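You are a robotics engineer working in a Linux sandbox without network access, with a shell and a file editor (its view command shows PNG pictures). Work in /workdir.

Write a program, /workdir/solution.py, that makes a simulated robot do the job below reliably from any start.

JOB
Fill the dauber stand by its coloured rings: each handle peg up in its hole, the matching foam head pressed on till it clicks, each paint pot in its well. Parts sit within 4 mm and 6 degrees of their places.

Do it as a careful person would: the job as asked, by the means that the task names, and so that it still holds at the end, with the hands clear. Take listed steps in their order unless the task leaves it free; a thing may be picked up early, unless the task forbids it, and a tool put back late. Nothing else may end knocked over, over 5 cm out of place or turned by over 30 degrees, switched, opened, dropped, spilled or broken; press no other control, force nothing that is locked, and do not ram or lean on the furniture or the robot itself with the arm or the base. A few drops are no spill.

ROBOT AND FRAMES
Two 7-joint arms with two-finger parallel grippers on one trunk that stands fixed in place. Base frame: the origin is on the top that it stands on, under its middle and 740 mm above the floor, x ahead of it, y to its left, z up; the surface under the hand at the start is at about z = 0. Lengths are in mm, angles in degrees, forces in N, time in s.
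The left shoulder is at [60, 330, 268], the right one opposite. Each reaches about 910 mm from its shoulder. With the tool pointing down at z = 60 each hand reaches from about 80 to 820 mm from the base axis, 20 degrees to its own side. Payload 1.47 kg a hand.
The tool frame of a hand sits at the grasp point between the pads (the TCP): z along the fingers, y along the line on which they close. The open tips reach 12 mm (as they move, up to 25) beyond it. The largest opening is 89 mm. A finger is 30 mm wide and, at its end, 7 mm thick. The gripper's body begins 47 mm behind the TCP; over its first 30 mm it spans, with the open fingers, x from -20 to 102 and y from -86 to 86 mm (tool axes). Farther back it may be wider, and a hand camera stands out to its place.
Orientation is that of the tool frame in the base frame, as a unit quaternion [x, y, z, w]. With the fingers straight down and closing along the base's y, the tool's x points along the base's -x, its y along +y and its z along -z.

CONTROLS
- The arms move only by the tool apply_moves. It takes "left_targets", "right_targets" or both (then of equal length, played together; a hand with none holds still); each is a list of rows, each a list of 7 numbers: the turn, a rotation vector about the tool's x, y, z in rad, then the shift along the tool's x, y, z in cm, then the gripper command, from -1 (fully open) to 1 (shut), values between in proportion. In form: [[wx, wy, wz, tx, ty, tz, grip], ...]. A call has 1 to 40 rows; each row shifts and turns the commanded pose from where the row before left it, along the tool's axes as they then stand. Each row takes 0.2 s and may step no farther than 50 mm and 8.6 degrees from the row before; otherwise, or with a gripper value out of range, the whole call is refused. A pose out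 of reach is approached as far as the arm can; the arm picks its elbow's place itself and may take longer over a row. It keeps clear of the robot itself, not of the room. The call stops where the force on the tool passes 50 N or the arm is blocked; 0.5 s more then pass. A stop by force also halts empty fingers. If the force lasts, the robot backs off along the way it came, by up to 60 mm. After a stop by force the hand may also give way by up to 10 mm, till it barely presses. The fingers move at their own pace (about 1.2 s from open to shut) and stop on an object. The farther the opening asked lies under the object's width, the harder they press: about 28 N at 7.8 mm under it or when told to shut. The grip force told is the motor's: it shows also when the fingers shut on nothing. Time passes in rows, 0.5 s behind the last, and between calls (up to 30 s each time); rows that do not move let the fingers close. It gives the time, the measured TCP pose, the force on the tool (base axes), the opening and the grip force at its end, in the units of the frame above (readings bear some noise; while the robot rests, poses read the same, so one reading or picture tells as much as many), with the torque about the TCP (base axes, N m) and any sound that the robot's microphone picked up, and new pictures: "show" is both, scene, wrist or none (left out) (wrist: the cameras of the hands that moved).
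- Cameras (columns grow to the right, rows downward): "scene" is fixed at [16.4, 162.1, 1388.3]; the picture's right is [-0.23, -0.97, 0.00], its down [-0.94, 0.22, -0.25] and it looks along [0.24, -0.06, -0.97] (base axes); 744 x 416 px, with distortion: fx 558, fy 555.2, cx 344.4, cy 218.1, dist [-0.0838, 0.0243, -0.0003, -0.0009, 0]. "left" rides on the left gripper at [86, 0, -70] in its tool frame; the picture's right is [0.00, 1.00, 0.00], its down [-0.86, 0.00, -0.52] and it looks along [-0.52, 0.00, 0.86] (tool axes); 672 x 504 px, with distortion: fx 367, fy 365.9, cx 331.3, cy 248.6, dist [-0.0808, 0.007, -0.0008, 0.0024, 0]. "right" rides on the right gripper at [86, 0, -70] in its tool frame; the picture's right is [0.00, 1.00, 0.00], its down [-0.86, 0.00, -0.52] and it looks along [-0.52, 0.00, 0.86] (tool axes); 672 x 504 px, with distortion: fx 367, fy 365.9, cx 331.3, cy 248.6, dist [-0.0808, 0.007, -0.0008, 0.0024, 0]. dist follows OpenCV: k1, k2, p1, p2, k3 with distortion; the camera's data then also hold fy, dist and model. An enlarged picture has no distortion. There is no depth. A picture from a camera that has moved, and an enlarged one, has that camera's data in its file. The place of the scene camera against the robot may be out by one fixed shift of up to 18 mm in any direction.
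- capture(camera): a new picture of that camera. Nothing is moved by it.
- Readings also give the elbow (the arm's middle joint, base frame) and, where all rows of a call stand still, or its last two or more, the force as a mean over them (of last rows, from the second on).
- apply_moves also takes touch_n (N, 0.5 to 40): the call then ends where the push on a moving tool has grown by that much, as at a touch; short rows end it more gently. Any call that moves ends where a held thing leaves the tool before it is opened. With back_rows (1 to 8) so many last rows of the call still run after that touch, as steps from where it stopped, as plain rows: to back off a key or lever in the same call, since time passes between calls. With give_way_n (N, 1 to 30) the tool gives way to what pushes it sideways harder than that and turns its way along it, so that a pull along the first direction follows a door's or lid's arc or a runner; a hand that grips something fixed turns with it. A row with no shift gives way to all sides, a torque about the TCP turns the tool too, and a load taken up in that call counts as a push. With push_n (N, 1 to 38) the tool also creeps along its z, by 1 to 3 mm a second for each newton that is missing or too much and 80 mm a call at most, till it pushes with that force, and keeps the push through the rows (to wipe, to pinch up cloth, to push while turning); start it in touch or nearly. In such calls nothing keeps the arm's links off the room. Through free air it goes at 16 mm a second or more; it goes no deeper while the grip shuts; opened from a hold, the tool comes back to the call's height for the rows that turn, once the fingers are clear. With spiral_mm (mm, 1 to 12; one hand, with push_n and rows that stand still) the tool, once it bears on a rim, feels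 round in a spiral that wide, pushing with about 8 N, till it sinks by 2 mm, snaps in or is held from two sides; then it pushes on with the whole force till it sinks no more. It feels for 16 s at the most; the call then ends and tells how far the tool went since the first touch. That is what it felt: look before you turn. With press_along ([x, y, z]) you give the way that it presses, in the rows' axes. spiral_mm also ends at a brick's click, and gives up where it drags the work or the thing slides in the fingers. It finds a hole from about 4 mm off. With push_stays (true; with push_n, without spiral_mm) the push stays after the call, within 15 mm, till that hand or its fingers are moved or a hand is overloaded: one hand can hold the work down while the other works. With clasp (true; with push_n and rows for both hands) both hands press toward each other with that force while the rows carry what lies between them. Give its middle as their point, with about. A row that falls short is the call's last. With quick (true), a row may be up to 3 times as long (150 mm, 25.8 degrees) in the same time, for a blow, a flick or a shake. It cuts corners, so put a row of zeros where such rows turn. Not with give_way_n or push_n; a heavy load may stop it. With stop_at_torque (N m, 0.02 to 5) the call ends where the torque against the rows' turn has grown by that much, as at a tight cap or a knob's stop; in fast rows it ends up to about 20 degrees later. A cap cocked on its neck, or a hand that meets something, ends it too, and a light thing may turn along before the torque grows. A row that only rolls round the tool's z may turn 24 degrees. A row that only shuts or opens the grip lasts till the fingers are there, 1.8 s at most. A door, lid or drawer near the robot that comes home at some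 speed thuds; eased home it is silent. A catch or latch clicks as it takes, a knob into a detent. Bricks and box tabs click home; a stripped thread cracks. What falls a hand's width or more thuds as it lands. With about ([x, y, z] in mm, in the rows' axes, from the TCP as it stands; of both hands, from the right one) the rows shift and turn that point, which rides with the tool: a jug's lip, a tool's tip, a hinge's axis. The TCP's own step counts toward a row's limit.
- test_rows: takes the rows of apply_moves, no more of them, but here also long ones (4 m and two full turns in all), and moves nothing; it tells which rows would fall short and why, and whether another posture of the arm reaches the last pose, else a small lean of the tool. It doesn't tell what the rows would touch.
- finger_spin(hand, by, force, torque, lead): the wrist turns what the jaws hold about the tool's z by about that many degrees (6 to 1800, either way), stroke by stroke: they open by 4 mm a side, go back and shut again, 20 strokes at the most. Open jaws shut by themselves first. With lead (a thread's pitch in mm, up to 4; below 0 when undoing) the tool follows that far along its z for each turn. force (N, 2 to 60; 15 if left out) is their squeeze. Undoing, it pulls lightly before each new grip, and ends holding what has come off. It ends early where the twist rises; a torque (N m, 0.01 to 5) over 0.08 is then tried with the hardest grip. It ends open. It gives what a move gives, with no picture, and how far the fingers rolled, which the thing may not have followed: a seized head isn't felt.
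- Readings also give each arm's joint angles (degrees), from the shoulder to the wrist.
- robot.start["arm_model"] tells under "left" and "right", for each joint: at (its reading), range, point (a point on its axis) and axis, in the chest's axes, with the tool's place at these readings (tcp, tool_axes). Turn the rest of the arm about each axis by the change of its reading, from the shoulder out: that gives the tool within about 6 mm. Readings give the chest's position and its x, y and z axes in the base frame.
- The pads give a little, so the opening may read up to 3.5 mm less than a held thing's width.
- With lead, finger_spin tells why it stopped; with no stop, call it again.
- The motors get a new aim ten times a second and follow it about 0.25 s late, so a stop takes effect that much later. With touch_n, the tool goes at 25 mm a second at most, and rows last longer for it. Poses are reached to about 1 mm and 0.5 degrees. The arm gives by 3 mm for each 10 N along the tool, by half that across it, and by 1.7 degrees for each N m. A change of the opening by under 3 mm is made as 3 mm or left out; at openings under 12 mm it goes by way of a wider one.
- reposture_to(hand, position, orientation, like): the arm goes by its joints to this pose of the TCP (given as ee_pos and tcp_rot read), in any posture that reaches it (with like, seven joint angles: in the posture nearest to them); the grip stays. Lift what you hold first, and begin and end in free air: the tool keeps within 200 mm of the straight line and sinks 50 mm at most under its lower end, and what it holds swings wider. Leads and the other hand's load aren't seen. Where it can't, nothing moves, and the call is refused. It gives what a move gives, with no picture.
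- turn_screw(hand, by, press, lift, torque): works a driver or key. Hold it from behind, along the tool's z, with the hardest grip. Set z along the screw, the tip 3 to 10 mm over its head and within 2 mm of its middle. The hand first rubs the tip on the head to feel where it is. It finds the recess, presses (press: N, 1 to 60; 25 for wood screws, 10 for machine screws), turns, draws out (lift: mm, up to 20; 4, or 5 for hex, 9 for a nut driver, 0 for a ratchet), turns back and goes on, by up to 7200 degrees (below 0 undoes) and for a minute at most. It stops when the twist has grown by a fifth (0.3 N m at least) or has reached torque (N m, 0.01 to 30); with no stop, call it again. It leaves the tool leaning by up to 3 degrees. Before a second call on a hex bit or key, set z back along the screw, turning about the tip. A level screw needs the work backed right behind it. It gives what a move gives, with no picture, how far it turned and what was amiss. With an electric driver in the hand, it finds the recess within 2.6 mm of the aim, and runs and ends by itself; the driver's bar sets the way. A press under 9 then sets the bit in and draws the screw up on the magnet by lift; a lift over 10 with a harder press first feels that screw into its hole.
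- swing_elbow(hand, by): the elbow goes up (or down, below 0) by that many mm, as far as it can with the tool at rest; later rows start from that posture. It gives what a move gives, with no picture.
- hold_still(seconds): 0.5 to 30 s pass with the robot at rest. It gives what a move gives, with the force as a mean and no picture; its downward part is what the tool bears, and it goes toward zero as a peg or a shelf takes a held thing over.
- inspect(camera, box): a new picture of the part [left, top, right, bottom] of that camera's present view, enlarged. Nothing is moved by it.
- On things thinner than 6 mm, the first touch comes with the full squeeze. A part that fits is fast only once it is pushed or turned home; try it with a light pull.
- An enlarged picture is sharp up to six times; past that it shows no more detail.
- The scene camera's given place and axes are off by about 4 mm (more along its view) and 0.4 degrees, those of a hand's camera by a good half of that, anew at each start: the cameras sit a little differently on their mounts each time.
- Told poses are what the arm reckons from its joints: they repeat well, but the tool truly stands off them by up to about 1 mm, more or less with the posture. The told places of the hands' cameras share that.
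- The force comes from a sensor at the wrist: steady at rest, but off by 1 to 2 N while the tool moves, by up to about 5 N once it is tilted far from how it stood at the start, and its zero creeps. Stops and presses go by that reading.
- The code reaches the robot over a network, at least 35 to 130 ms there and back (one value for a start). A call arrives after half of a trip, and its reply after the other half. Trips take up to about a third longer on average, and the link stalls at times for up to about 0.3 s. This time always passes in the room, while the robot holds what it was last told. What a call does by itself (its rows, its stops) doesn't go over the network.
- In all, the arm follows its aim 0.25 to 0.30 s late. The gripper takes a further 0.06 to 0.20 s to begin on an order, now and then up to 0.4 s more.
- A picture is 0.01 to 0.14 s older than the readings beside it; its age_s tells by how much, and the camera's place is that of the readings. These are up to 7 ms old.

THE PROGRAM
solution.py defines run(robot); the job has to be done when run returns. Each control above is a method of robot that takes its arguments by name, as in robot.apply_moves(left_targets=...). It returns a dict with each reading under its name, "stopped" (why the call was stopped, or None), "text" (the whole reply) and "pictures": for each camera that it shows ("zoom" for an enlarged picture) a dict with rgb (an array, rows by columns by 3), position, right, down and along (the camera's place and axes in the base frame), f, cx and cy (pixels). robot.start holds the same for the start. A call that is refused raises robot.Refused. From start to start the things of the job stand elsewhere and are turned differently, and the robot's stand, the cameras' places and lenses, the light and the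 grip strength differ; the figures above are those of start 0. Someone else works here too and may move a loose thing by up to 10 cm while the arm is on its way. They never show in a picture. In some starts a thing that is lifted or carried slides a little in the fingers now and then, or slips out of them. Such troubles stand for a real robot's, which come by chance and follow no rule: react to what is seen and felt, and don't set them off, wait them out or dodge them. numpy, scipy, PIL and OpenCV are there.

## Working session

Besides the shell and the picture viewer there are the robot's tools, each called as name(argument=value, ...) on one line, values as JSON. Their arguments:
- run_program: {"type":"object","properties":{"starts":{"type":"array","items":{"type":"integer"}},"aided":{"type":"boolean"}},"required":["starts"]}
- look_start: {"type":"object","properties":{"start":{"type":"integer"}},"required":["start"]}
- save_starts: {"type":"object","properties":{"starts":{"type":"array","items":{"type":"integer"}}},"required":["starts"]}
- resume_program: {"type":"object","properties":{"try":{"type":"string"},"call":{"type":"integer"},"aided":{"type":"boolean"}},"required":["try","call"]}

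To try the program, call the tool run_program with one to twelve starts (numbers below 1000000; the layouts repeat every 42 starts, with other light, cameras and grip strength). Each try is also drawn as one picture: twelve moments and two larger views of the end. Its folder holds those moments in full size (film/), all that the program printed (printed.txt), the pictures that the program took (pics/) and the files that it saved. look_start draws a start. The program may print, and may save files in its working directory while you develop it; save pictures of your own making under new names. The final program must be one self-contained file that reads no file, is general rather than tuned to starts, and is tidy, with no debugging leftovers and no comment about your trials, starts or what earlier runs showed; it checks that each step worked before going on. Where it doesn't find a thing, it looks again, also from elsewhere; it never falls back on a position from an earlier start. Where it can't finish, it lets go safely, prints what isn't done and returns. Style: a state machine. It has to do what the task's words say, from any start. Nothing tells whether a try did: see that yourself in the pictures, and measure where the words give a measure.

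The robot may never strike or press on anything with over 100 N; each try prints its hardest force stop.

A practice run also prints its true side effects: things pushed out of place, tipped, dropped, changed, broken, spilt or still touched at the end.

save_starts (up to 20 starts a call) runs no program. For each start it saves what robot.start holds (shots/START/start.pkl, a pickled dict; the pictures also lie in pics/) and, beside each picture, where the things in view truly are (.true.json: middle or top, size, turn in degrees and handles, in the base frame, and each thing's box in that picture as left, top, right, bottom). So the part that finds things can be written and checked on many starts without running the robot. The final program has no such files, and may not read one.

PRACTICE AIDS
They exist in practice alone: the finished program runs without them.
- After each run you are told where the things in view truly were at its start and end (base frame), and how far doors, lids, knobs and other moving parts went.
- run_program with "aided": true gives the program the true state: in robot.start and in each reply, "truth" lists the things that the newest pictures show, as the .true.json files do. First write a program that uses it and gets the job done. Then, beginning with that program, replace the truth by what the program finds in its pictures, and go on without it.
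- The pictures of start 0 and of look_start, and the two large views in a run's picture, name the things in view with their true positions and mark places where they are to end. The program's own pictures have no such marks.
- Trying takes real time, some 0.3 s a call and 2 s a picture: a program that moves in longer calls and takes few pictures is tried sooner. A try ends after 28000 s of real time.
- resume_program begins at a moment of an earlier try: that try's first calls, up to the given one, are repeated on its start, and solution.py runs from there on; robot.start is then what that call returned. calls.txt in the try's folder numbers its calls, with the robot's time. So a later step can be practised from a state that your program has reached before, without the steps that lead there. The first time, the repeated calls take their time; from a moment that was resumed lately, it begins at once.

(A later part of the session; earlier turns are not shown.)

```bash
cd /workdir; cat src/p2_room.py
```

```text
# ---------------------------------------------------------------------------------------- arms and room

class Arm:
    """Kinematics of one arm.  Joint vectors come in batches, (n, 7), in radians."""

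    def __init__(self, model, chest):
        self.at = np.radians(model["at"])
        self.limits = np.radians(model["range"])
        self.points = np.array(model["point"]) + chest
        self.axes = unit(model["axis"])
        self.tcp = np.array(model["tcp"]) + chest
        self.tool = Rotation.from_matrix(np.transpose(model["tool_axes"])).as_matrix()
        self.skews = np.cross(np.eye(3), self.axes[:, None, :])
        self.shoulder = self.points[0]
        self.sense = np.sign(self.axes[0, 2])

    def forward(self, q):
        """Points on the joints' axes, the axes, and the tool's pose."""
        angles = (q - self.at)[:, :, None, None]
        turns = np.eye(3) + np.sin(angles) * self.skews + (1 - np.cos(angles)) * (self.skews @ self.skews)
        R, t = np.broadcast_to(np.eye(3), (len(q), 3, 3)), np.zeros((len(q), 3))
        points, axes = np.empty((len(q), 7, 3)), np.empty((len(q), 7, 3))
        for i in range(7):
            points[:, i], axes[:, i] = R @ self.points[i] + t, R @ self.axes[i]
            R = R @ turns[:, i]
            t = points[:, i] - R @ self.points[i]
        return points, axes, Pose(R @ self.tcp + t, R @ self.tool)

    def linearise(self, q, goal):
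        points, axes, tool = self.forward(q)
        jacobian = np.concatenate([np.cross(axes, tool.p[:, None] - points) / 300.0, axes], axis=2)
        error = np.concatenate([(goal.p - tool.p) / 300.0, rotvec_of(goal.R @ tool.R.transpose(0, 2, 1))], axis=1)
        return jacobian.transpose(0, 2, 1), error

    def approach(self, q, goal, rounds):
        """Least joint motion toward the goal, as the arm itself does it; also the error left."""
        for _ in range(rounds):
            jacobian, error = self.linearise(q, goal)
            back = jacobian.transpose(0, 2, 1)
            step = (back @ np.linalg.solve(jacobian @ back + 1e-5 * np.eye(6), error[:, :, None]))[:, :, 0]
            q = q + step / np.maximum(1.0, np.abs(step).max(axis=1, keepdims=True) / 0.5)
        return q, np.linalg.norm(error, axis=1)

    def slide(self, q, starts, ends):
        """The postures after a straight shift of the tool."""
        for share in (0.5, 1.0, 1.0):
            q, _ = self.approach(q, Pose(starts.p + share * (ends.p - starts.p), ends.R), 2)
        return q

    def follow(self, q, path):
        """The postures along a path of poses, or None where the arm could not follow it smoothly."""
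        postures = [q]
        for p, R in zip(*path):
            q, error = self.approach(q[None], Pose(p, R), 3)
            q = q[0]
            if error[0] > 0.03 or self.slack(q) < 2.0 or np.abs(q - postures[-1]).max() > 0.6:
                return None
            postures.append(q)
        return np.array(postures[1:])

    def postures_for(self, goals):
        """Postures with the elbow in different places for each goal: (index of the goal, posture)."""
        swivels = np.radians([-80, -55, -30, 0, 30, 55, 80])
        index = np.repeat(np.arange(len(goals.p)), len(swivels))
        goal = select(goals, index)
        swivel = np.tile(swivels, len(goals.p))
        wrist = goal.p - 247.0 * goal.R[:, :, 2] - self.shoulder
        reach = np.hypot(wrist[:, 0], wrist[:, 1])
        q = np.tile(np.radians([0.0, 0.0, 0.0, 0.0, 0.0, 60.0, 0.0]), (len(index), 1))
        q[:, 0], q[:, 2] = self.sense * np.arctan2(wrist[:, 1], wrist[:, 0]) + swivel, -swivel
        q[:, 1] = np.radians(np.interp(reach, [150, 400, 700], [-55, -10, 50]))
        q[:, 3] = np.radians(np.interp(reach, [150, 400, 700], [165, 135, 50]))
        _, axes, tool = self.forward(q)
        side, wanted = tool.R[:, :, 1], goal.R[:, :, 1]
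        q[:, 6] = np.arctan2((np.cross(side, wanted) * axes[:, 6]).sum(axis=1), (side * wanted).sum(axis=1))
        q, error = self.approach(q, goal, 10)
        q[:, ::2] = np.radians(wrapped(np.degrees(q[:, ::2])))
        good = (error < 1e-3) & (self.slack(q) > 4.0)
        return index[good], q[good]

    def slack(self, q):
        """Degrees to the nearest joint limit."""
        return np.degrees(np.minimum(q - self.limits[:, 0], self.limits[:, 1] - q).min(axis=-1))

    def awkwardness(self, q):
        """Grows near joint limits and singular postures, and as the elbow drops to a side."""
        points, _, tool = self.forward(q)
        ease = np.linalg.svd(self.linearise(q, tool)[0], compute_uv=False)[:, -1]
        return (np.maximum(0.0, 14.0 - self.slack(q)) + 150.0 * np.maximum(0.0, 0.2 - ease)
                + 0.05 * np.maximum(0.0, 520.0 - points[:, 3, 2]))

    def balls(self, q):
        """Balls that wrap the links from the upper arm to the wrist: centres (n, k, 3), radii (k,)."""
        points, axes, tool = self.forward(q)
        shoulder, upper, elbow, wrist, flange = (points[:, i] for i in (0, 2, 3, 4, 6))
        crook = wrist + axes[:, 4] * ((elbow - wrist) * axes[:, 4]).sum(axis=1, keepdims=True)
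        knuckle = flange - 97.0 * tool.R[:, :, 2]
        centres = [shoulder + share * (upper - shoulder) for share in (0.35, 0.7)] + [elbow]
        centres += [crook + share * (wrist - crook) for share in (0.1, 0.35, 0.6, 0.8, 1.0)]
        centres += [knuckle, (knuckle + flange) / 2]
        return np.stack(centres, axis=1), np.array([70.0, 70, 85, 65, 60, 62, 70, 68, 55, 50]), tool


def fingertip(opening):
    """How far the fingertips reach beyond the TCP; they swing on 55 mm links."""
    return math.sqrt(55.0 ** 2 - (opening / 2 - 9.0) ** 2) - 30.0


def hand_balls(opening):
    """The hand as balls (x, y, z, radius) in the tool frame; the thin fingers are a cloud of points."""
    tip, half = fingertip(opening), opening / 2
    balls = [(92, 0, -80, 22), (60, 0, -103, 13), (-47, 0, -89, 19), (-47, 0, -108, 19),
             (0, 0, -130, 42), (0, 0, -165, 45)]
    for side in (-1, 1):
        for back, thickness in ((0, 7), (12, 11), (25, 14), (38, 20)):
            balls += [(x, side * (half + y), tip - back, 0) for x in (-15, 0, 15) for y in (0, thickness)]
        balls += [(0, side * (half + 21), tip - 60, 15), (0, side * max(half + 28, 45), tip - 82, 15),
                  (0, side * 22, -72, 26), (0, side * 25, -100, 32)]
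    return np.array(balls, float)


def gap_to_box(points, low, high):
    outside = np.maximum(np.asarray(low) - points, points - np.asarray(high))
    return np.linalg.norm(np.maximum(outside, 0.0), axis=-1) + np.minimum(outside.max(axis=-1), 0.0)


def gap_to_pillars(points, pillars):
    """Distance to the nearest of some upright cylinders (x, y, radius, bottom, top)."""
    x, y, radius, bottom, top = np.transpose(pillars)
    out = np.hypot(points[..., 0, None] - x, points[..., 1, None] - y) - radius
    over = np.maximum(points[..., 2, None] - top, bottom - points[..., 2, None])
    gaps = np.hypot(np.maximum(out, 0.0), np.maximum(over, 0.0)) + np.minimum(np.maximum(out, over), 0.0)
    return gaps.min(axis=-1)


def gap_to_rod(points, a, b):
    a, b = np.asarray(a, float), np.asarray(b, float)
    share = np.clip((points - a) @ (b - a) / ((b - a) @ (b - a)), 0.0, 1.0)
    return np.linalg.norm(points - a - share[..., None] * (b - a), axis=-1)


class Room:
    """Everything that the hands and arms have to keep clear of."""
    WALL_BEYOND_BOARD = 150.0       # the room's walls run this close past the board's left and far edges
    SILL_DEPTH, SILL_Z, SILL_END = 50.0, (240.0, 295.0), 130.0
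    GUARD = 98.0                    # the robot itself keeps a hand's flanks this far from a pedestal's axis

    def __init__(self, shoulders, leftmost):
        self.shoulders = shoulders
        self.leftmost = leftmost        # how far left the robot reached at the start
        self.stand = self.board = None
        self.parts = {}
        self.sockets = []

    def move_stand(self, place):
        """Note the stand's place; what has been put into it goes along."""
        for part in self.parts.values():
            if part.placed:
                part.put(joined(place.pose, relative(self.stand.pose, part.pose)))
        self.stand = place

    def floor_at(self, point):
        on_stand = self.stand.to_local(point)
        if np.all(np.abs(on_stand[:2]) < STAND_HALF):
            return HOLE_TOP if on_stand[0] > STAND_STEP else WELL_TOP
        return BOARD_TOP if self.on_board_by(point) > 0 else 0.0

    def on_board_by(self, point):
        """How far inside the board's outline a point lies; below 0 outside."""
        return float((BOARD_HALF - np.abs(self.board.to_local(point)[:2])).min())

    def wall_limits(self):
        if self.board is None:
            return 720.0, self.leftmost + 5.0
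        return self.board.xy + BOARD_HALF + self.WALL_BEYOND_BOARD

    def work_area(self):
        """The ranges of x and y in which a part may lie."""
        x, y = self.board.xy
        return (0.0, x + BOARD_HALF[0] + 110.0), (y - BOARD_HALF[1] - 190.0, y + BOARD_HALF[1] + 135.0)

    def pillars(self, skip):
        """The upright cylinders that the parts and the empty sockets take up."""
        pillars = [(*xy, SOCKET_RADIUS, -50.0, SOCKET_TOP) for xy in self.sockets]
        pillars += [pillar for part in self.parts.values() if part not in skip for pillar in part.pillars]
        return np.reshape(pillars, (-1, 5))

    def free_spots(self, skip):
        """Spots on the board, and the level distance from each to the nearest thing."""
        xs, ys = (np.arange(35.0 - half, half - 34.0, 35.0) for half in BOARD_HALF)
        spots = self.board.to_base(level_grid(xs, ys, BOARD_TOP).reshape(-1, 3))
        gaps = gap_to_box(self.stand.to_local(spots)[:, :2], -STAND_HALF, STAND_HALF)
        for x, y, radius, _, _ in self.pillars(skip):
            gaps = np.minimum(gaps, np.hypot(spots[:, 0] - x, spots[:, 1] - y) - radius)
        return spots, gaps

    def gap_to_things(self, points, skip=()):
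        """Distance to the table and what is on it.  Before the survey, all below 160 mm counts as taken."""
        if self.board is None:
            return points[..., 2] - 160.0
        low = points[..., 2] < 260.0
        gaps = np.where(low, points[..., 2], points[..., 2] - 150.0)
        near = points[low]
        if len(near):
            on_stand = self.stand.to_local(near)
            found = [gaps[low], gap_to_box(self.board.to_local(near), [*-BOARD_HALF, -50.0], [*BOARD_HALF, BOARD_TOP]),
                     gap_to_box(on_stand, [*-STAND_HALF, -50.0], [*STAND_HALF, WELL_TOP]),
                     gap_to_box(on_stand, [STAND_STEP, -STAND_HALF[1], -50.0], [*STAND_HALF, HOLE_TOP])]
            pillars = self.pillars(skip)
            close = gap_to_box(pillars[:, :2], near[:, :2].min(axis=0), near[:, :2].max(axis=0)) < 130.0
            if close.any():
                found.append(gap_to_pillars(near, pillars[close]))
            gaps[low] = np.min(found, axis=0)
        return gaps

    def hides(self, points, eye, skip=()):
        """Which points the eye cannot see for the things in front of them."""
        steps = np.concatenate([np.arange(2.0, 20.0, 3.0), np.arange(20.0, 170.0, 8.0)])
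        rays = points[:, None] + steps[:, None] * unit(eye - points)[:, None]
        return (self.gap_to_things(rays, skip).min(axis=1) < -0.5) | (self.gap_to_robot(rays[:, 7::3]).min(axis=1) < 0.0)

    def gap_to_walls(self, points):
        far, left = self.wall_limits()
        sill = gap_to_box(points, [-900.0, left - self.SILL_DEPTH, self.SILL_Z[0]],
                          [self.SILL_END, left + 100.0, self.SILL_Z[1]])
        return np.minimum(np.minimum(far - points[..., 0], left - points[..., 1]), sill)

    def gap_to_trunk(self, points):
        """Distance to the mast between the arms."""
        return np.min([gap_to_pillars(points, [(0.0, 0.0, 50.0, -50.0, 60.0)]),
                       gap_to_box(points, [-100.0, -28.0, 50.0], [70.0, 28.0, 125.0]),
                       gap_to_rod(points, [-7.0, 0.0, 135.0], [-165.0, 0.0, 740.0]) - 20.0], axis=0)

    def gap_to_pedestal(self, points, hand):
        x, y = self.shoulders[hand][:2]
        return gap_to_pillars(points, [(x, y, 64.0, -50.0, 15.0), (x, y, 48.0, -50.0, 170.0),
                                       (x, y, 85.0, 170.0, 320.0)])

    def gap_to_robot(self, points):
        return np.min([self.gap_to_trunk(points), *(self.gap_to_pedestal(points, hand) for hand in HANDS)], axis=0)

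    def hand_clearance(self, poses, balls, skip=()):
        """For each tool pose, the least room around the hand."""
        points = poses.p[:, None] + balls[:, :3] @ poses.R.transpose(0, 2, 1)
        gaps = self.gap_to_things(points, skip) - balls[:, 3]
        stout = balls[:, 3] > 0
        gaps[:, stout] -= 3.0
        fixed = np.minimum(self.gap_to_robot(points) - 4.0, self.gap_to_walls(points))
        flanks = poses.p[:, None, :2] + np.array([[-55.0], [55.0]]) * poses.R[:, None, :2, 1]
        guarded = [np.linalg.norm(flanks - shoulder[:2], axis=2) - self.GUARD for shoulder in self.shoulders.values()]
        return np.hstack([gaps, fixed - balls[:, 3], *guarded]).min(axis=1)
```

```bash
cd /workdir; cat src/p3_eyes.py
```

```text
# ---------------------------------------------------------------------------------------- finding things

# How each kind can come to rest: (profile, tilt of its axis, directions of the tilt to try).  The usual way is first.
RESTS = {"pot": [("pot", 0, 1), ("pot", 90, 16), ("pot", 180, 1)],
         "head": [("head", 0, 1), ("head", 88, 16), ("head", 167, 6)],
         "handle": [("handle in socket", 0, 1), ("handle", 87, 40)]}
EDGE_TILT = 18.0                    # of a part that stands half on the board

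Find = namedtuple("Find", "score pose profile")
NOTHING = Find(0.0, None, None)
Seed = namedtuple("Seed", "pixel height rests")     # a pixel that may show the point at this height on a part's axis


class Part:
    def __init__(self, kind, colour):
        self.kind, self.colour, self.name = kind, colour, f"{MATERIALS[colour]} {kind}"
        self.shapes = {profile: Solid(PROFILES[profile], colour) for profile, _, _ in RESTS[kind]}
        self.solid = self.shapes[kind]
        self.pose, self.profile, self.pillars = None, kind, []
        self.score = 0.0            # of the sighting that gave the pose; 0 while the pose is only a guess
        self.views = []             # pictures that showed it at this pose
        self.placed = False
        self.clicked = False        # of a head: it was heard to snap onto its peg

    @property
    def middle(self):
        return placed(self.pose, self.solid.middle)

    @property
    def axis(self):
        return self.pose.R[:, 2]

    @property
    def tilt(self):
        return angle_between(self.axis, UP)

    @property
    def credit(self):
        return self.score + Eyes.SECOND_VIEW * (len(self.views) > 1)

    @property
    def sure(self):
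        """Whether one picture showed it plainly, or several agree."""
        return self.credit >= Eyes.SURE

    def balls(self):
        """Balls along the axis that wrap the part: (height, radius)."""
        if self.kind == "handle":
            return np.array([(h, 7.0) for h in range(5, 80, 10)] + [(82.0, 11.0), (92.0, 6.0)])
        return np.array([(14.0, 21.5), (self.solid.length - 15.0, 22.0)])

    def put(self, pose):
        """Note where the part is, and the upright cylinders that it takes up."""
        self.pose = pose
        if self.tilt > 8.0:
            spots = ((placed(pose, h * UP), r) for h, r in self.balls())
            self.pillars = [(x, y, r, z - r, z + r) for (x, y, z), r in spots]
            return
        bands = [(0, self.solid.length, self.solid.radius)]
        if self.kind == "handle":
            bands = [(0, 79, 6.5), (79, COLLAR_TOP, 10.5), (COLLAR_TOP, self.solid.length, 4.5)]
        if self.profile == "handle in socket":
            bands.append((0, SOCKET_TOP - BOARD_TOP, SOCKET_RADIUS))
        self.pillars = [(*placed(pose, (low + high) / 2 * UP)[:2], r, pose.p[2] + low, pose.p[2] + high)
                        for low, high, r in bands]

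    def adopt(self, find, views):
        self.score, self.profile, self.views = find.score, find.profile, views
        self.put(find.pose)

    def lose(self):
        self.score, self.views, self.placed = 0.0, [], False


def moved(pose, pivot, x):
    """A pose shifted by x[:3] and tipped by x[3:5] degrees about a point of its own."""
    R = pose.R @ turn(np.radians([x[3], x[4], 0.0]))
    return Pose(placed(pose, pivot) + x[:3] - R @ pivot, R)


def blobs(picture, material, areas):
    """The middle pixels of those patches of a material whose area in mm2 lies in a range."""
    mask = ((picture.likeness[..., material] > 0.5) & picture.free).astype(np.uint8)
    _, _, stats, centres = cv2.connectedComponentsWithStats(cv2.morphologyEx(mask, cv2.MORPH_OPEN, np.ones((2, 2))))
    sight = picture.at_height(np.nan_to_num(centres), 30.0) - picture.pose.p
    sizes = stats[:, cv2.CC_STAT_AREA] * ((sight @ picture.pose.R[:, 2]) / picture.focal[0]) ** 2
    return centres[1:][(sizes[1:] > areas[0]) & (sizes[1:] < areas[1])]


def pale_balls(picture, points, radius):
    """The pixels of those points around which the picture best shows the outline of a pale ball."""
    pixels = picture.project(points)
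    points = points[picture.lookup(picture.free, pixels) & (picture.looks_like(WHITE, pixels) > 0.3)]
    if not len(points):
        return []
    sight = unit(points - picture.pose.p)
    one = unit(np.cross(sight, picture.pose.R[:, 0]))
    rim = np.einsum("kj,jnc->nkc", circle(16)[:, :2], np.stack([one, np.cross(sight, one)]))
    width = max(2.5, 1.5 * picture.mm_per_pixel(points.mean(axis=0)))
    inside, outside = (picture.project(points[:, None] + (radius + side) * rim) for side in (-width, width))
    fitting = contrast(picture.lookup(picture.rgb, inside), picture.lookup(picture.rgb, outside))
    scores = (fitting * picture.looks_like(WHITE, inside) * picture.lookup(picture.free, outside)).mean(axis=1)
    spots = []
    while len(spots) < 8 and scores.max() > 0.3:
        spots.append(points[scores.argmax()])
        scores[np.linalg.norm(points - spots[-1], axis=1) < 1.5 * radius] = 0.0
    return picture.project(np.reshape(spots, (-1, 3)))


def ring_evidence(picture, xs, ys, z, rim):
    """For each point of a grid and each colour, how well the picture shows a ring around it."""
    pixels, step = picture.project(level_grid(xs, ys, z)), xs[1] - xs[0]
    plan = picture.lookup(picture.likeness, pixels).astype(np.float32)
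    distance = step * np.hypot(*np.mgrid[-12:13, -12:13])
    on, off = (np.maximum(0.0, 1.0 - np.abs(distance - radius) / step) for radius in (rim - 3.0, rim + 3.5))
    wood = cv2.filter2D(plan[..., WOOD], -1, off / off.sum())
    rings = np.stack([cv2.filter2D(plan[..., colour], -1, on / on.sum()) for colour in range(len(COLOURS))])
    return (wood * rings - 0.25) * picture.lookup(picture.free, pixels)


class Eyes:
    # Scores: taken as it is; worth a closer look; enough where it is expected; not there.
    SURE, LIKELY, POSSIBLE, GONE = 0.62, 0.45, 0.35, 0.25
    SECOND_VIEW = 0.09              # what it adds to a score that views from two sides agree

    def __init__(self, room):
        self.room = room
        self.cameras = {hand: Camera() for hand in HANDS}
        self.blanks = {kind: Part(kind, PAINTED) for kind in KINDS}
        self.ring_colours = [ANY] * len(SLOT_Y)
        self.phantoms = []          # where a part was thought to be, and wasn't

    def hidden(self, *skip):
        """Tells which points are covered by other things, of those that are surely there."""
        skip += tuple(part for part in self.room.parts.values() if not (part.sure or part.placed))
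        return lambda points, eye: self.room.hides(points, eye, skip)

    # -- the stand and the board

    @staticmethod
    def fit_place(shape, pictures, place, reaches, hidden=None, spread=(30.0, 30.0, 10.0)):
        def place_of(x):
            return Place(place.xy + x[:2], place.yaw + x[2])

        x = fit(shape, pictures, lambda x: place_of(x).pose, np.zeros(3), lambda x: x / spread, reaches, hidden)
        return place_of(x)

    def find_stand(self, pictures):
        """Look for the two rows of rings anywhere in some pictures; True if they are there."""
        step, best, place = 3.0, 0.0, None
        xs, ys = np.arange(-50.0, 750.0, step), np.arange(-650.0, 650.0, step)
        maps = [sum(ring_evidence(picture, xs, ys, z, rim) for picture in pictures) for _, z, rim in RINGS]
        rings = [([x, y, 0.0], evidence.max(axis=0) if colour == ANY else evidence[colour])
                 for y, colour in zip(SLOT_Y, self.ring_colours) for (x, _, _), evidence in zip(RINGS, maps)]
        for yaw in np.arange(-180.0, 180.0, 2.0):
            total = sum(np.roll(evidence, -np.rint(about_z(yaw) @ centre / step).astype(int)[:2], (0, 1))
                        for centre, evidence in rings)
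            if total.max() > best:
                i, j = np.unravel_index(total.argmax(), total.shape)
                best, place = total.max(), Place(np.array([xs[i], ys[j]]), yaw)
        if best < 1.5:
            return False
        self.room.move_stand(self.fit_place(ring_shape(self.ring_colours), pictures, place, (5, 2.5)))
        return True

    def track_stand(self, picture):
        """Follow a small move of the stand; False if the picture doesn't show it about where it was."""
        shape, hidden = ring_shape(self.ring_colours), self.hidden()
        place = self.fit_place(shape, [picture], self.room.stand, (8, 4, 2), hidden, (5.0, 5.0, 0.3))
        if Sighting(picture, shape, place.pose, hidden).score() < self.LIKELY:
            return False
        self.room.move_stand(place)
        return True

    def read_rings(self, pictures):
        """Tell each slot's colour; True if every ring was seen plainly."""
        votes = np.zeros((len(SLOT_Y), len(COLOURS)))
        for picture in pictures:
            for x, z, rim in RINGS:
                centres = level_grid([x], SLOT_Y, z).reshape(-1, 1, 3)
                on, off = (picture.project(self.room.stand.to_base(centres + (rim + side) * circle(12)))
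                           for side in (-3.0, 3.0))
                fitting = picture.lookup(picture.likeness, on)[..., :BLACK] * picture.looks_like(WOOD, off)[..., None]
                votes += ((fitting - 0.25) * picture.lookup(picture.free, on)[..., None]).mean(axis=1)
        slots, colours = linear_sum_assignment(-votes)
        if votes[slots, colours].min() > 0.5:
            self.ring_colours = list(colours)
        return ANY not in self.ring_colours

    def find_board(self, pictures):
        shape, stand = board_shape(), self.room.stand
        line = np.arange(-200.0, 201.0, 8.0)
        middles = stand.to_base(level_grid(line, line, 0.0).reshape(-1, 3))
        edges, R = select(shape.whole.edges, slice(None, None, 2)), about_z(stand.yaw)
        votes = np.zeros(len(middles))
        for picture in pictures:
            inside, outside = (picture.project(middles[:, None] + (edges.points + side * edges.across) @ R.T)
                               for side in (-7.0, 7.0))
            fitting = picture.looks_like(WOOD, inside) * (1.0 - picture.looks_like(WOOD, outside))
            seen = picture.lookup(picture.free, inside) & picture.lookup(picture.free, outside)
            votes += ((fitting - 0.2) * seen).sum(axis=1)
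        self.room.board = self.fit_place(shape, pictures, Place(middles[votes.argmax(), :2], stand.yaw), (8, 4))

    def calibrate(self, camera, pictures):
        """Find how a camera sits on its hand and renders white, from views of the rings; True if they agree."""
        stand, told, shape = self.room.stand, camera.told_mount, ring_shape([ANY] * len(SLOT_Y))

        def place_of(x):
            camera.mount = Pose(told.p + x[3:6], told.R @ turn(np.radians(x[6:9])))
            return Place(stand.xy + x[:2], stand.yaw + x[2])

        place = place_of(fit(shape, pictures, lambda x: place_of(x).pose, np.zeros(9),
                             lambda x: np.append(x[3:6] / 2.0, x[6:] / 0.2), (7, 4, 2, 2), self.hidden()))
        self.room.move_stand(place)
        if not self.read_rings(pictures):
            return False
        white_ring = [HOLE_X, SLOT_Y[self.ring_colours.index(WHITE)], HOLE_TOP] + (HOLE_RING - 4.0) * circle(24)
        camera.cast = np.median([picture.cast + picture.lookup(picture.chroma, pixel) for picture in pictures
                                 for pixel in picture.project(place.to_base(white_ring))
                                 if picture.lookup(picture.free, pixel)], axis=0)
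        for picture in pictures:
            picture.classify()
        shape = ring_shape(self.ring_colours)
        return all(Sighting(picture, shape, place.pose, self.hidden()).score() > self.SURE for picture in pictures)

    # -- loose parts

    def guesses(self, part, spot, rests):
        """The ways in which a part might rest near a spot: (profile, floor, axes)."""
        room = self.room
        for floor in {room.floor_at(near) for near in np.vstack([spot, spot + 14.0 * circle(6)])}:
            for profile, tilt, count in rests:
                yield profile, floor, math.sin(math.radians(tilt)) * circle(count) + math.cos(math.radians(tilt)) * UP
        if len(rests) > 1 and part.kind != "handle" and -28.0 < room.on_board_by(spot) < 8.0:
            outward = min(about_z(room.board.yaw + 90.0 * np.arange(4))[:, :, 0],
                          key=lambda way: room.on_board_by(spot + 10.0 * way))
            yield part.kind, 0.0, [unit(UP + math.tan(math.radians(EDGE_TILT)) * outward)]

    def search(self, part, pictures, seed, reach=10.0):
        """The resting pose that fits best, within some mm of a seed in the first picture."""
        picture, finds = pictures[0], []
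        spot = picture.at_height(seed.pixel, 30.0)[0]
        reach /= picture.mm_per_pixel(spot)

        def resting(shape, floor, axis, pixel):
            z = floor + shape.rest_height(axis) + (seed.height - shape.middle[2]) * axis[2]
            return Pose(picture.at_height(pixel, z)[0] - seed.height * axis, frame_around(axis))

        for profile, floor, axes in self.guesses(part, spot, seed.rests):
            shape, best = part.shapes[profile], NOTHING
            for axis in axes:
                sighting = Sighting(picture, shape, resting(shape, floor, axis, seed.pixel))
                shift, score = sighting.slide(reach, max(2.0, reach / 8)) if sighting.is_usable() else (None, 0.0)
                if score > best.score:
                    best = Find(score, resting(shape, floor, axis, seed.pixel + shift), profile)
            finds.append(best)
        least = max(0.22, 0.6 * max(find.score for find in finds))
        finds = [self.settle(part, pictures, find) for find in finds if find.score > least]
        return max(finds, key=self.merit, default=NOTHING)

    def merit(self, find):
        """A find's score, weighed by whether the board's edge allows it to stand so."""
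        foot, tilt = find.pose.p, angle_between(find.pose.R[:, 2], UP)
        inside = self.room.on_board_by(foot)
        if tilt < 5.0:
            return find.score + (0.03 if (inside > -3.0 if foot[2] > BOARD_TOP / 2 else inside < -13.0) else -0.15)
        return find.score - (0.15 if tilt < 45.0 and not -18.0 < inside < 6.0 else 0.0)

    def settle(self, part, pictures, find):
        """Refine a resting pose; the height and the tilt give only a little."""
        shape, tilt = part.shapes[find.profile], angle_between(find.pose.R[:, 2], UP)
        hidden = self.hidden(part)
        give = 0.3 if tilt < 5.0 else 2.0

        def pose_of(x):
            return moved(find.pose, shape.middle, x)

        def prior(x):
            tipped = x[3:] if tilt < 5.0 or tilt > 175.0 else [angle_between(pose_of(x).R[:, 2], UP) - tilt]
            return np.concatenate([x[:2] / 20.0, [x[2] / (0.5 * give)], np.divide(tipped, give), x[3:] / 30.0])

        pose = pose_of(fit(shape, pictures, pose_of, np.zeros(5), prior, (5, 3, 2), hidden))
        sightings = [Sighting(picture, shape, pose, hidden) for picture in pictures]
        shares = np.array([sighting.share for sighting in sightings])
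        score = np.dot([sighting.score() for sighting in sightings], shares) / max(shares.sum(), 1e-6)
        return Find(float(score * ramp(shares.max(), 0.25, 0.65)), pose, find.profile)

    def colour_of(self, kind, picture, find):
        """The colour that a picture shows on a find's painted faces, or None if it shows too little of them."""
        sighting = Sighting(picture, self.blanks[kind].shapes[find.profile], find.pose)
        pixels = sighting.patches[sighting.materials == PAINTED]
        if len(pixels) < 3:
            return None
        paint, woodiness = paint_and_wood(*np.median(picture.lookup(picture.chroma, pixels), axis=0))
        if kind == "handle":        # an upright shaft is lit by the board
            woodiness -= 0.16 * abs(find.pose.R[2, 2])
        if paint < 0.22:
            return GREEN if paint < -0.2 else WHITE
        limit = min(0.18, 0.22 * paint) if kind == "pot" else 0.18      # glare makes a lid pale
        return PURPLE if woodiness < -limit else PINK if woodiness < limit else RED

    def seeds(self, part, picture):
        """Where a picture might show a part, by its lid, its socket, its collar or its own colour."""
        rests = RESTS[part.kind]
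        if part.kind == "pot":
            seeds = [Seed(pixel, 39.0, rests) for pixel in blobs(picture, BLACK, (120, 1800))]
        elif part.colour == PAINTED:
            seeds = [Seed(pixel, 14.0, rests[:1]) for pixel in blobs(picture, BROWN, (300, 1800))]
        elif part.kind == "handle":
            seeds = [Seed(pixel, 40.0, rests[1:]) for pixel in blobs(picture, part.colour, (300, 1400))]
            seeds += [Seed(pixel, 85.0, rests[1:]) for pixel in blobs(picture, WOOD, (80, 450))]
        elif part.colour == WHITE:
            grid = level_grid(*(np.arange(low, high, 3.0) for low, high in self.room.work_area()), 30.0)
            seeds = [Seed(pixel, 26.0, rests) for pixel in pale_balls(picture, grid.reshape(-1, 3), part.solid.radius)]
        else:
            seeds = [Seed(pixel, 26.0, rests) for pixel in blobs(picture, part.colour, (250, 2200))]
        return (seed for seed in seeds if self.is_vacant(picture, seed.pixel))

    def is_vacant(self, picture, pixel):
        """Whether a pixel looks, not too flatly, into the work area, and at nothing that is known to be there."""
        room, spot = self.room, picture.at_height(pixel, 25.0)[0]
        low, high = np.transpose(room.work_area())
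        if np.any(spot[:2] < low) or np.any(spot[:2] > high) or angle_between(picture.pose.p - spot, UP) > 62.0:
            return False
        if room.gap_to_robot(picture.at_height(pixel, 12.0)[0]) < 3.0:
            return False
        floor = room.floor_at(picture.at_height(pixel, WELL_TOP)[0])
        return not self.hidden()(picture.at_height(pixel, floor + 4.0), picture.pose.p)[0]

    def is_apart(self, part, find):
        """Whether a find is no piece of the robot, of the stand or of another part that has been seen."""
        room, middle = self.room, placed(find.pose, part.solid.middle)
        weaker = [other for other in room.parts.values() if other is part or other.score < 0.8 * find.score]
        if room.gap_to_robot(middle * [1.0, 1.0, 0.0]) < 10.0 or room.gap_to_things(middle[None], weaker)[0] < 3.0:
            return False
        doubtful = room.floor_at(middle) > BOARD_TOP or any(math.dist(middle, spot) < 20.0 for spot in self.phantoms)
        return find.score >= self.SURE or not doubtful

    def scan(self, pictures):
        """Look in some pictures, taken one after the other, for the parts that have not been seen for sure."""
        parts = self.room.parts
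        strays = [part for part in parts.values() if part.kind == "handle" and part.pose is not None]
        heads = [parts["head", colour] for colour in (GREEN, RED, PURPLE, PINK, WHITE)]
        for sought in (self.blanks["pot"], self.blanks["handle"], *strays, *heads):
            wanted = [part for part in parts.values() if part.kind == sought.kind and not (part.sure or part.placed)
                      and sought.colour in (PAINTED, part.colour)]
            for picture in pictures:
                for seed in self.seeds(sought, picture) if wanted else ():
                    find = self.search(sought, [picture], seed)
                    colour = self.colour_of(sought.kind, picture, find) if find.score >= self.LIKELY else None
                    part = parts.get((sought.kind, colour))
                    if part in wanted:
                        views = self.views_of(part, find, picture, pictures)
                        self.consider(part, self.search(part, views, seed), views)
                        if part.sure and len(part.views) > 1:
                            wanted.remove(part)
                    if not wanted:
                        break

    def consider(self, part, find, views):
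        """Take a find for the part if it is the most credible so far."""
        credit = find.score + self.SECOND_VIEW * (len(views) > 1)
        if find.score > self.LIKELY and credit > part.credit and self.is_apart(part, find):
            part.adopt(find, views)

    def shows(self, picture, part, find):
        """Whether a picture has a free and near enough view of a find."""
        sighting = Sighting(picture, part.shapes[find.profile], find.pose, self.hidden(part))
        return sighting.share > 0.8 and picture.mm_per_pixel(find.pose.p) < 1.4

    def views_of(self, part, find, first, pictures):
        """The first picture and up to two more that show a find from other sides."""
        views = [first]
        for picture in sorted(pictures, key=lambda picture: picture.mm_per_pixel(find.pose.p)):
            apart = min(angle_between(view.pose.p - find.pose.p, picture.pose.p - find.pose.p) for view in views)
            if len(views) < 3 and apart > 12.0 and self.shows(picture, part, find):
                views.append(picture)
        return views

    def review(self, picture):
        """Give up the loose parts that a new picture plainly doesn't show where they were, and look for them."""
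        for part in self.room.parts.values():
            find = Find(part.score, part.pose, part.profile)
            if part.score and not part.placed and self.shows(picture, part, find):
                if Sighting(picture, part.shapes[part.profile], part.pose, self.hidden(part)).score() < self.LIKELY:
                    if self.settle(part, [picture], find).score < self.GONE:
                        part.lose()
        self.scan([picture])

    def examine(self, part, picture):
        """Measure a part closely, with the earlier views to tell how it rests; True if it is there."""
        seed = Seed(picture.project(part.middle), part.solid.middle[2], RESTS[part.kind])
        find, views = self.search(part, [picture], seed, 14.0), []
        if part.views:
            agreed = self.search(part, [picture, *part.views], seed, 14.0)
            if agreed.score > max(self.LIKELY, find.score - 0.2):
                find, views = self.settle(part, [picture], agreed), part.views
        expected = find.score and part.sure and math.dist(find.pose.p, part.pose.p) < 4.0
        if (find.score < (self.POSSIBLE if expected else self.LIKELY)
                or self.colour_of(part.kind, picture, find) not in (part.colour, None)):
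            self.phantoms.append(part.middle)
            part.lose()
            return False
        part.adopt(find, views or [picture])
        return True

    # -- parts in the hand and in the stand

    def home_of(self, part):
        """The pose in which a part belongs."""
        if part.kind == "head":
            handle = self.room.parts["handle", part.colour]
            if handle.placed:
                return Pose(placed(handle.pose, COLLAR_TOP * UP), np.eye(3))
        x, z = {"handle": (HOLE_X, HOLE_FLOOR), "head": (HOLE_X, HOLE_FLOOR + COLLAR_TOP),
                "pot": (WELL_X, WELL_FLOOR)}[part.kind]
        return Pose(self.room.stand.to_base([x, SLOT_Y[self.ring_colours.index(part.colour)], z]), np.eye(3))

    def at_home(self, part, picture):
        """Fit a part where it belongs; a handle has some play in its hole."""
        home, hidden = self.home_of(part), self.hidden(part)
        spread = (0.4, 0.4, 0.1, 3.0, 3.0) if part.kind == "handle" else (2.0, 2.0, 0.3, 0.5, 0.5)
        pivot = (HOLE_TOP - HOLE_FLOOR) / 2 * UP
        x = fit(part.solid, [picture], lambda x: moved(home, pivot, x), np.zeros(5), lambda x: x / spread,
                (10, 5, 2), hidden)
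        sighting = Sighting(picture, part.solid, moved(home, pivot, x), hidden)
        return Find(sighting.score(), sighting.pose, part.kind), sighting.share

    @staticmethod
    def in_hand(part, picture, held, width):
        """Measure a held part in the tool's frame, starting from where it was gripped; foam is squashed to the width."""
        tool, pivot = picture.tool, part.solid.middle
        squash = np.diag([1.0, min(1.0, width / (2 * part.solid.radius)) if part.kind == "head" else 1.0, 1.0])

        def pose_of(x):
            pose = moved(held, pivot, x)
            return joined(tool, Pose(squash @ pose.p, squash @ pose.R))

        finds = []
        for slid in (0.0, 4.0, 9.0, 14.0, 19.0, -5.0, -10.0):
            start = np.append(-slid * held.R[:, 2], [0.0, 0.0])
            x = fit(part.solid, [picture], pose_of, start,
                    lambda x: np.append((x - start)[:3] @ held.R / (0.35, 0.5, 3.0), x[3:]), (9, 4, 2))
            score = Sighting(picture, part.solid, pose_of(x)).score() - 0.003 * abs(slid)
            finds.append(Find(score, moved(held, pivot, x), part.kind))
        return max(finds, key=lambda find: find.score)
```

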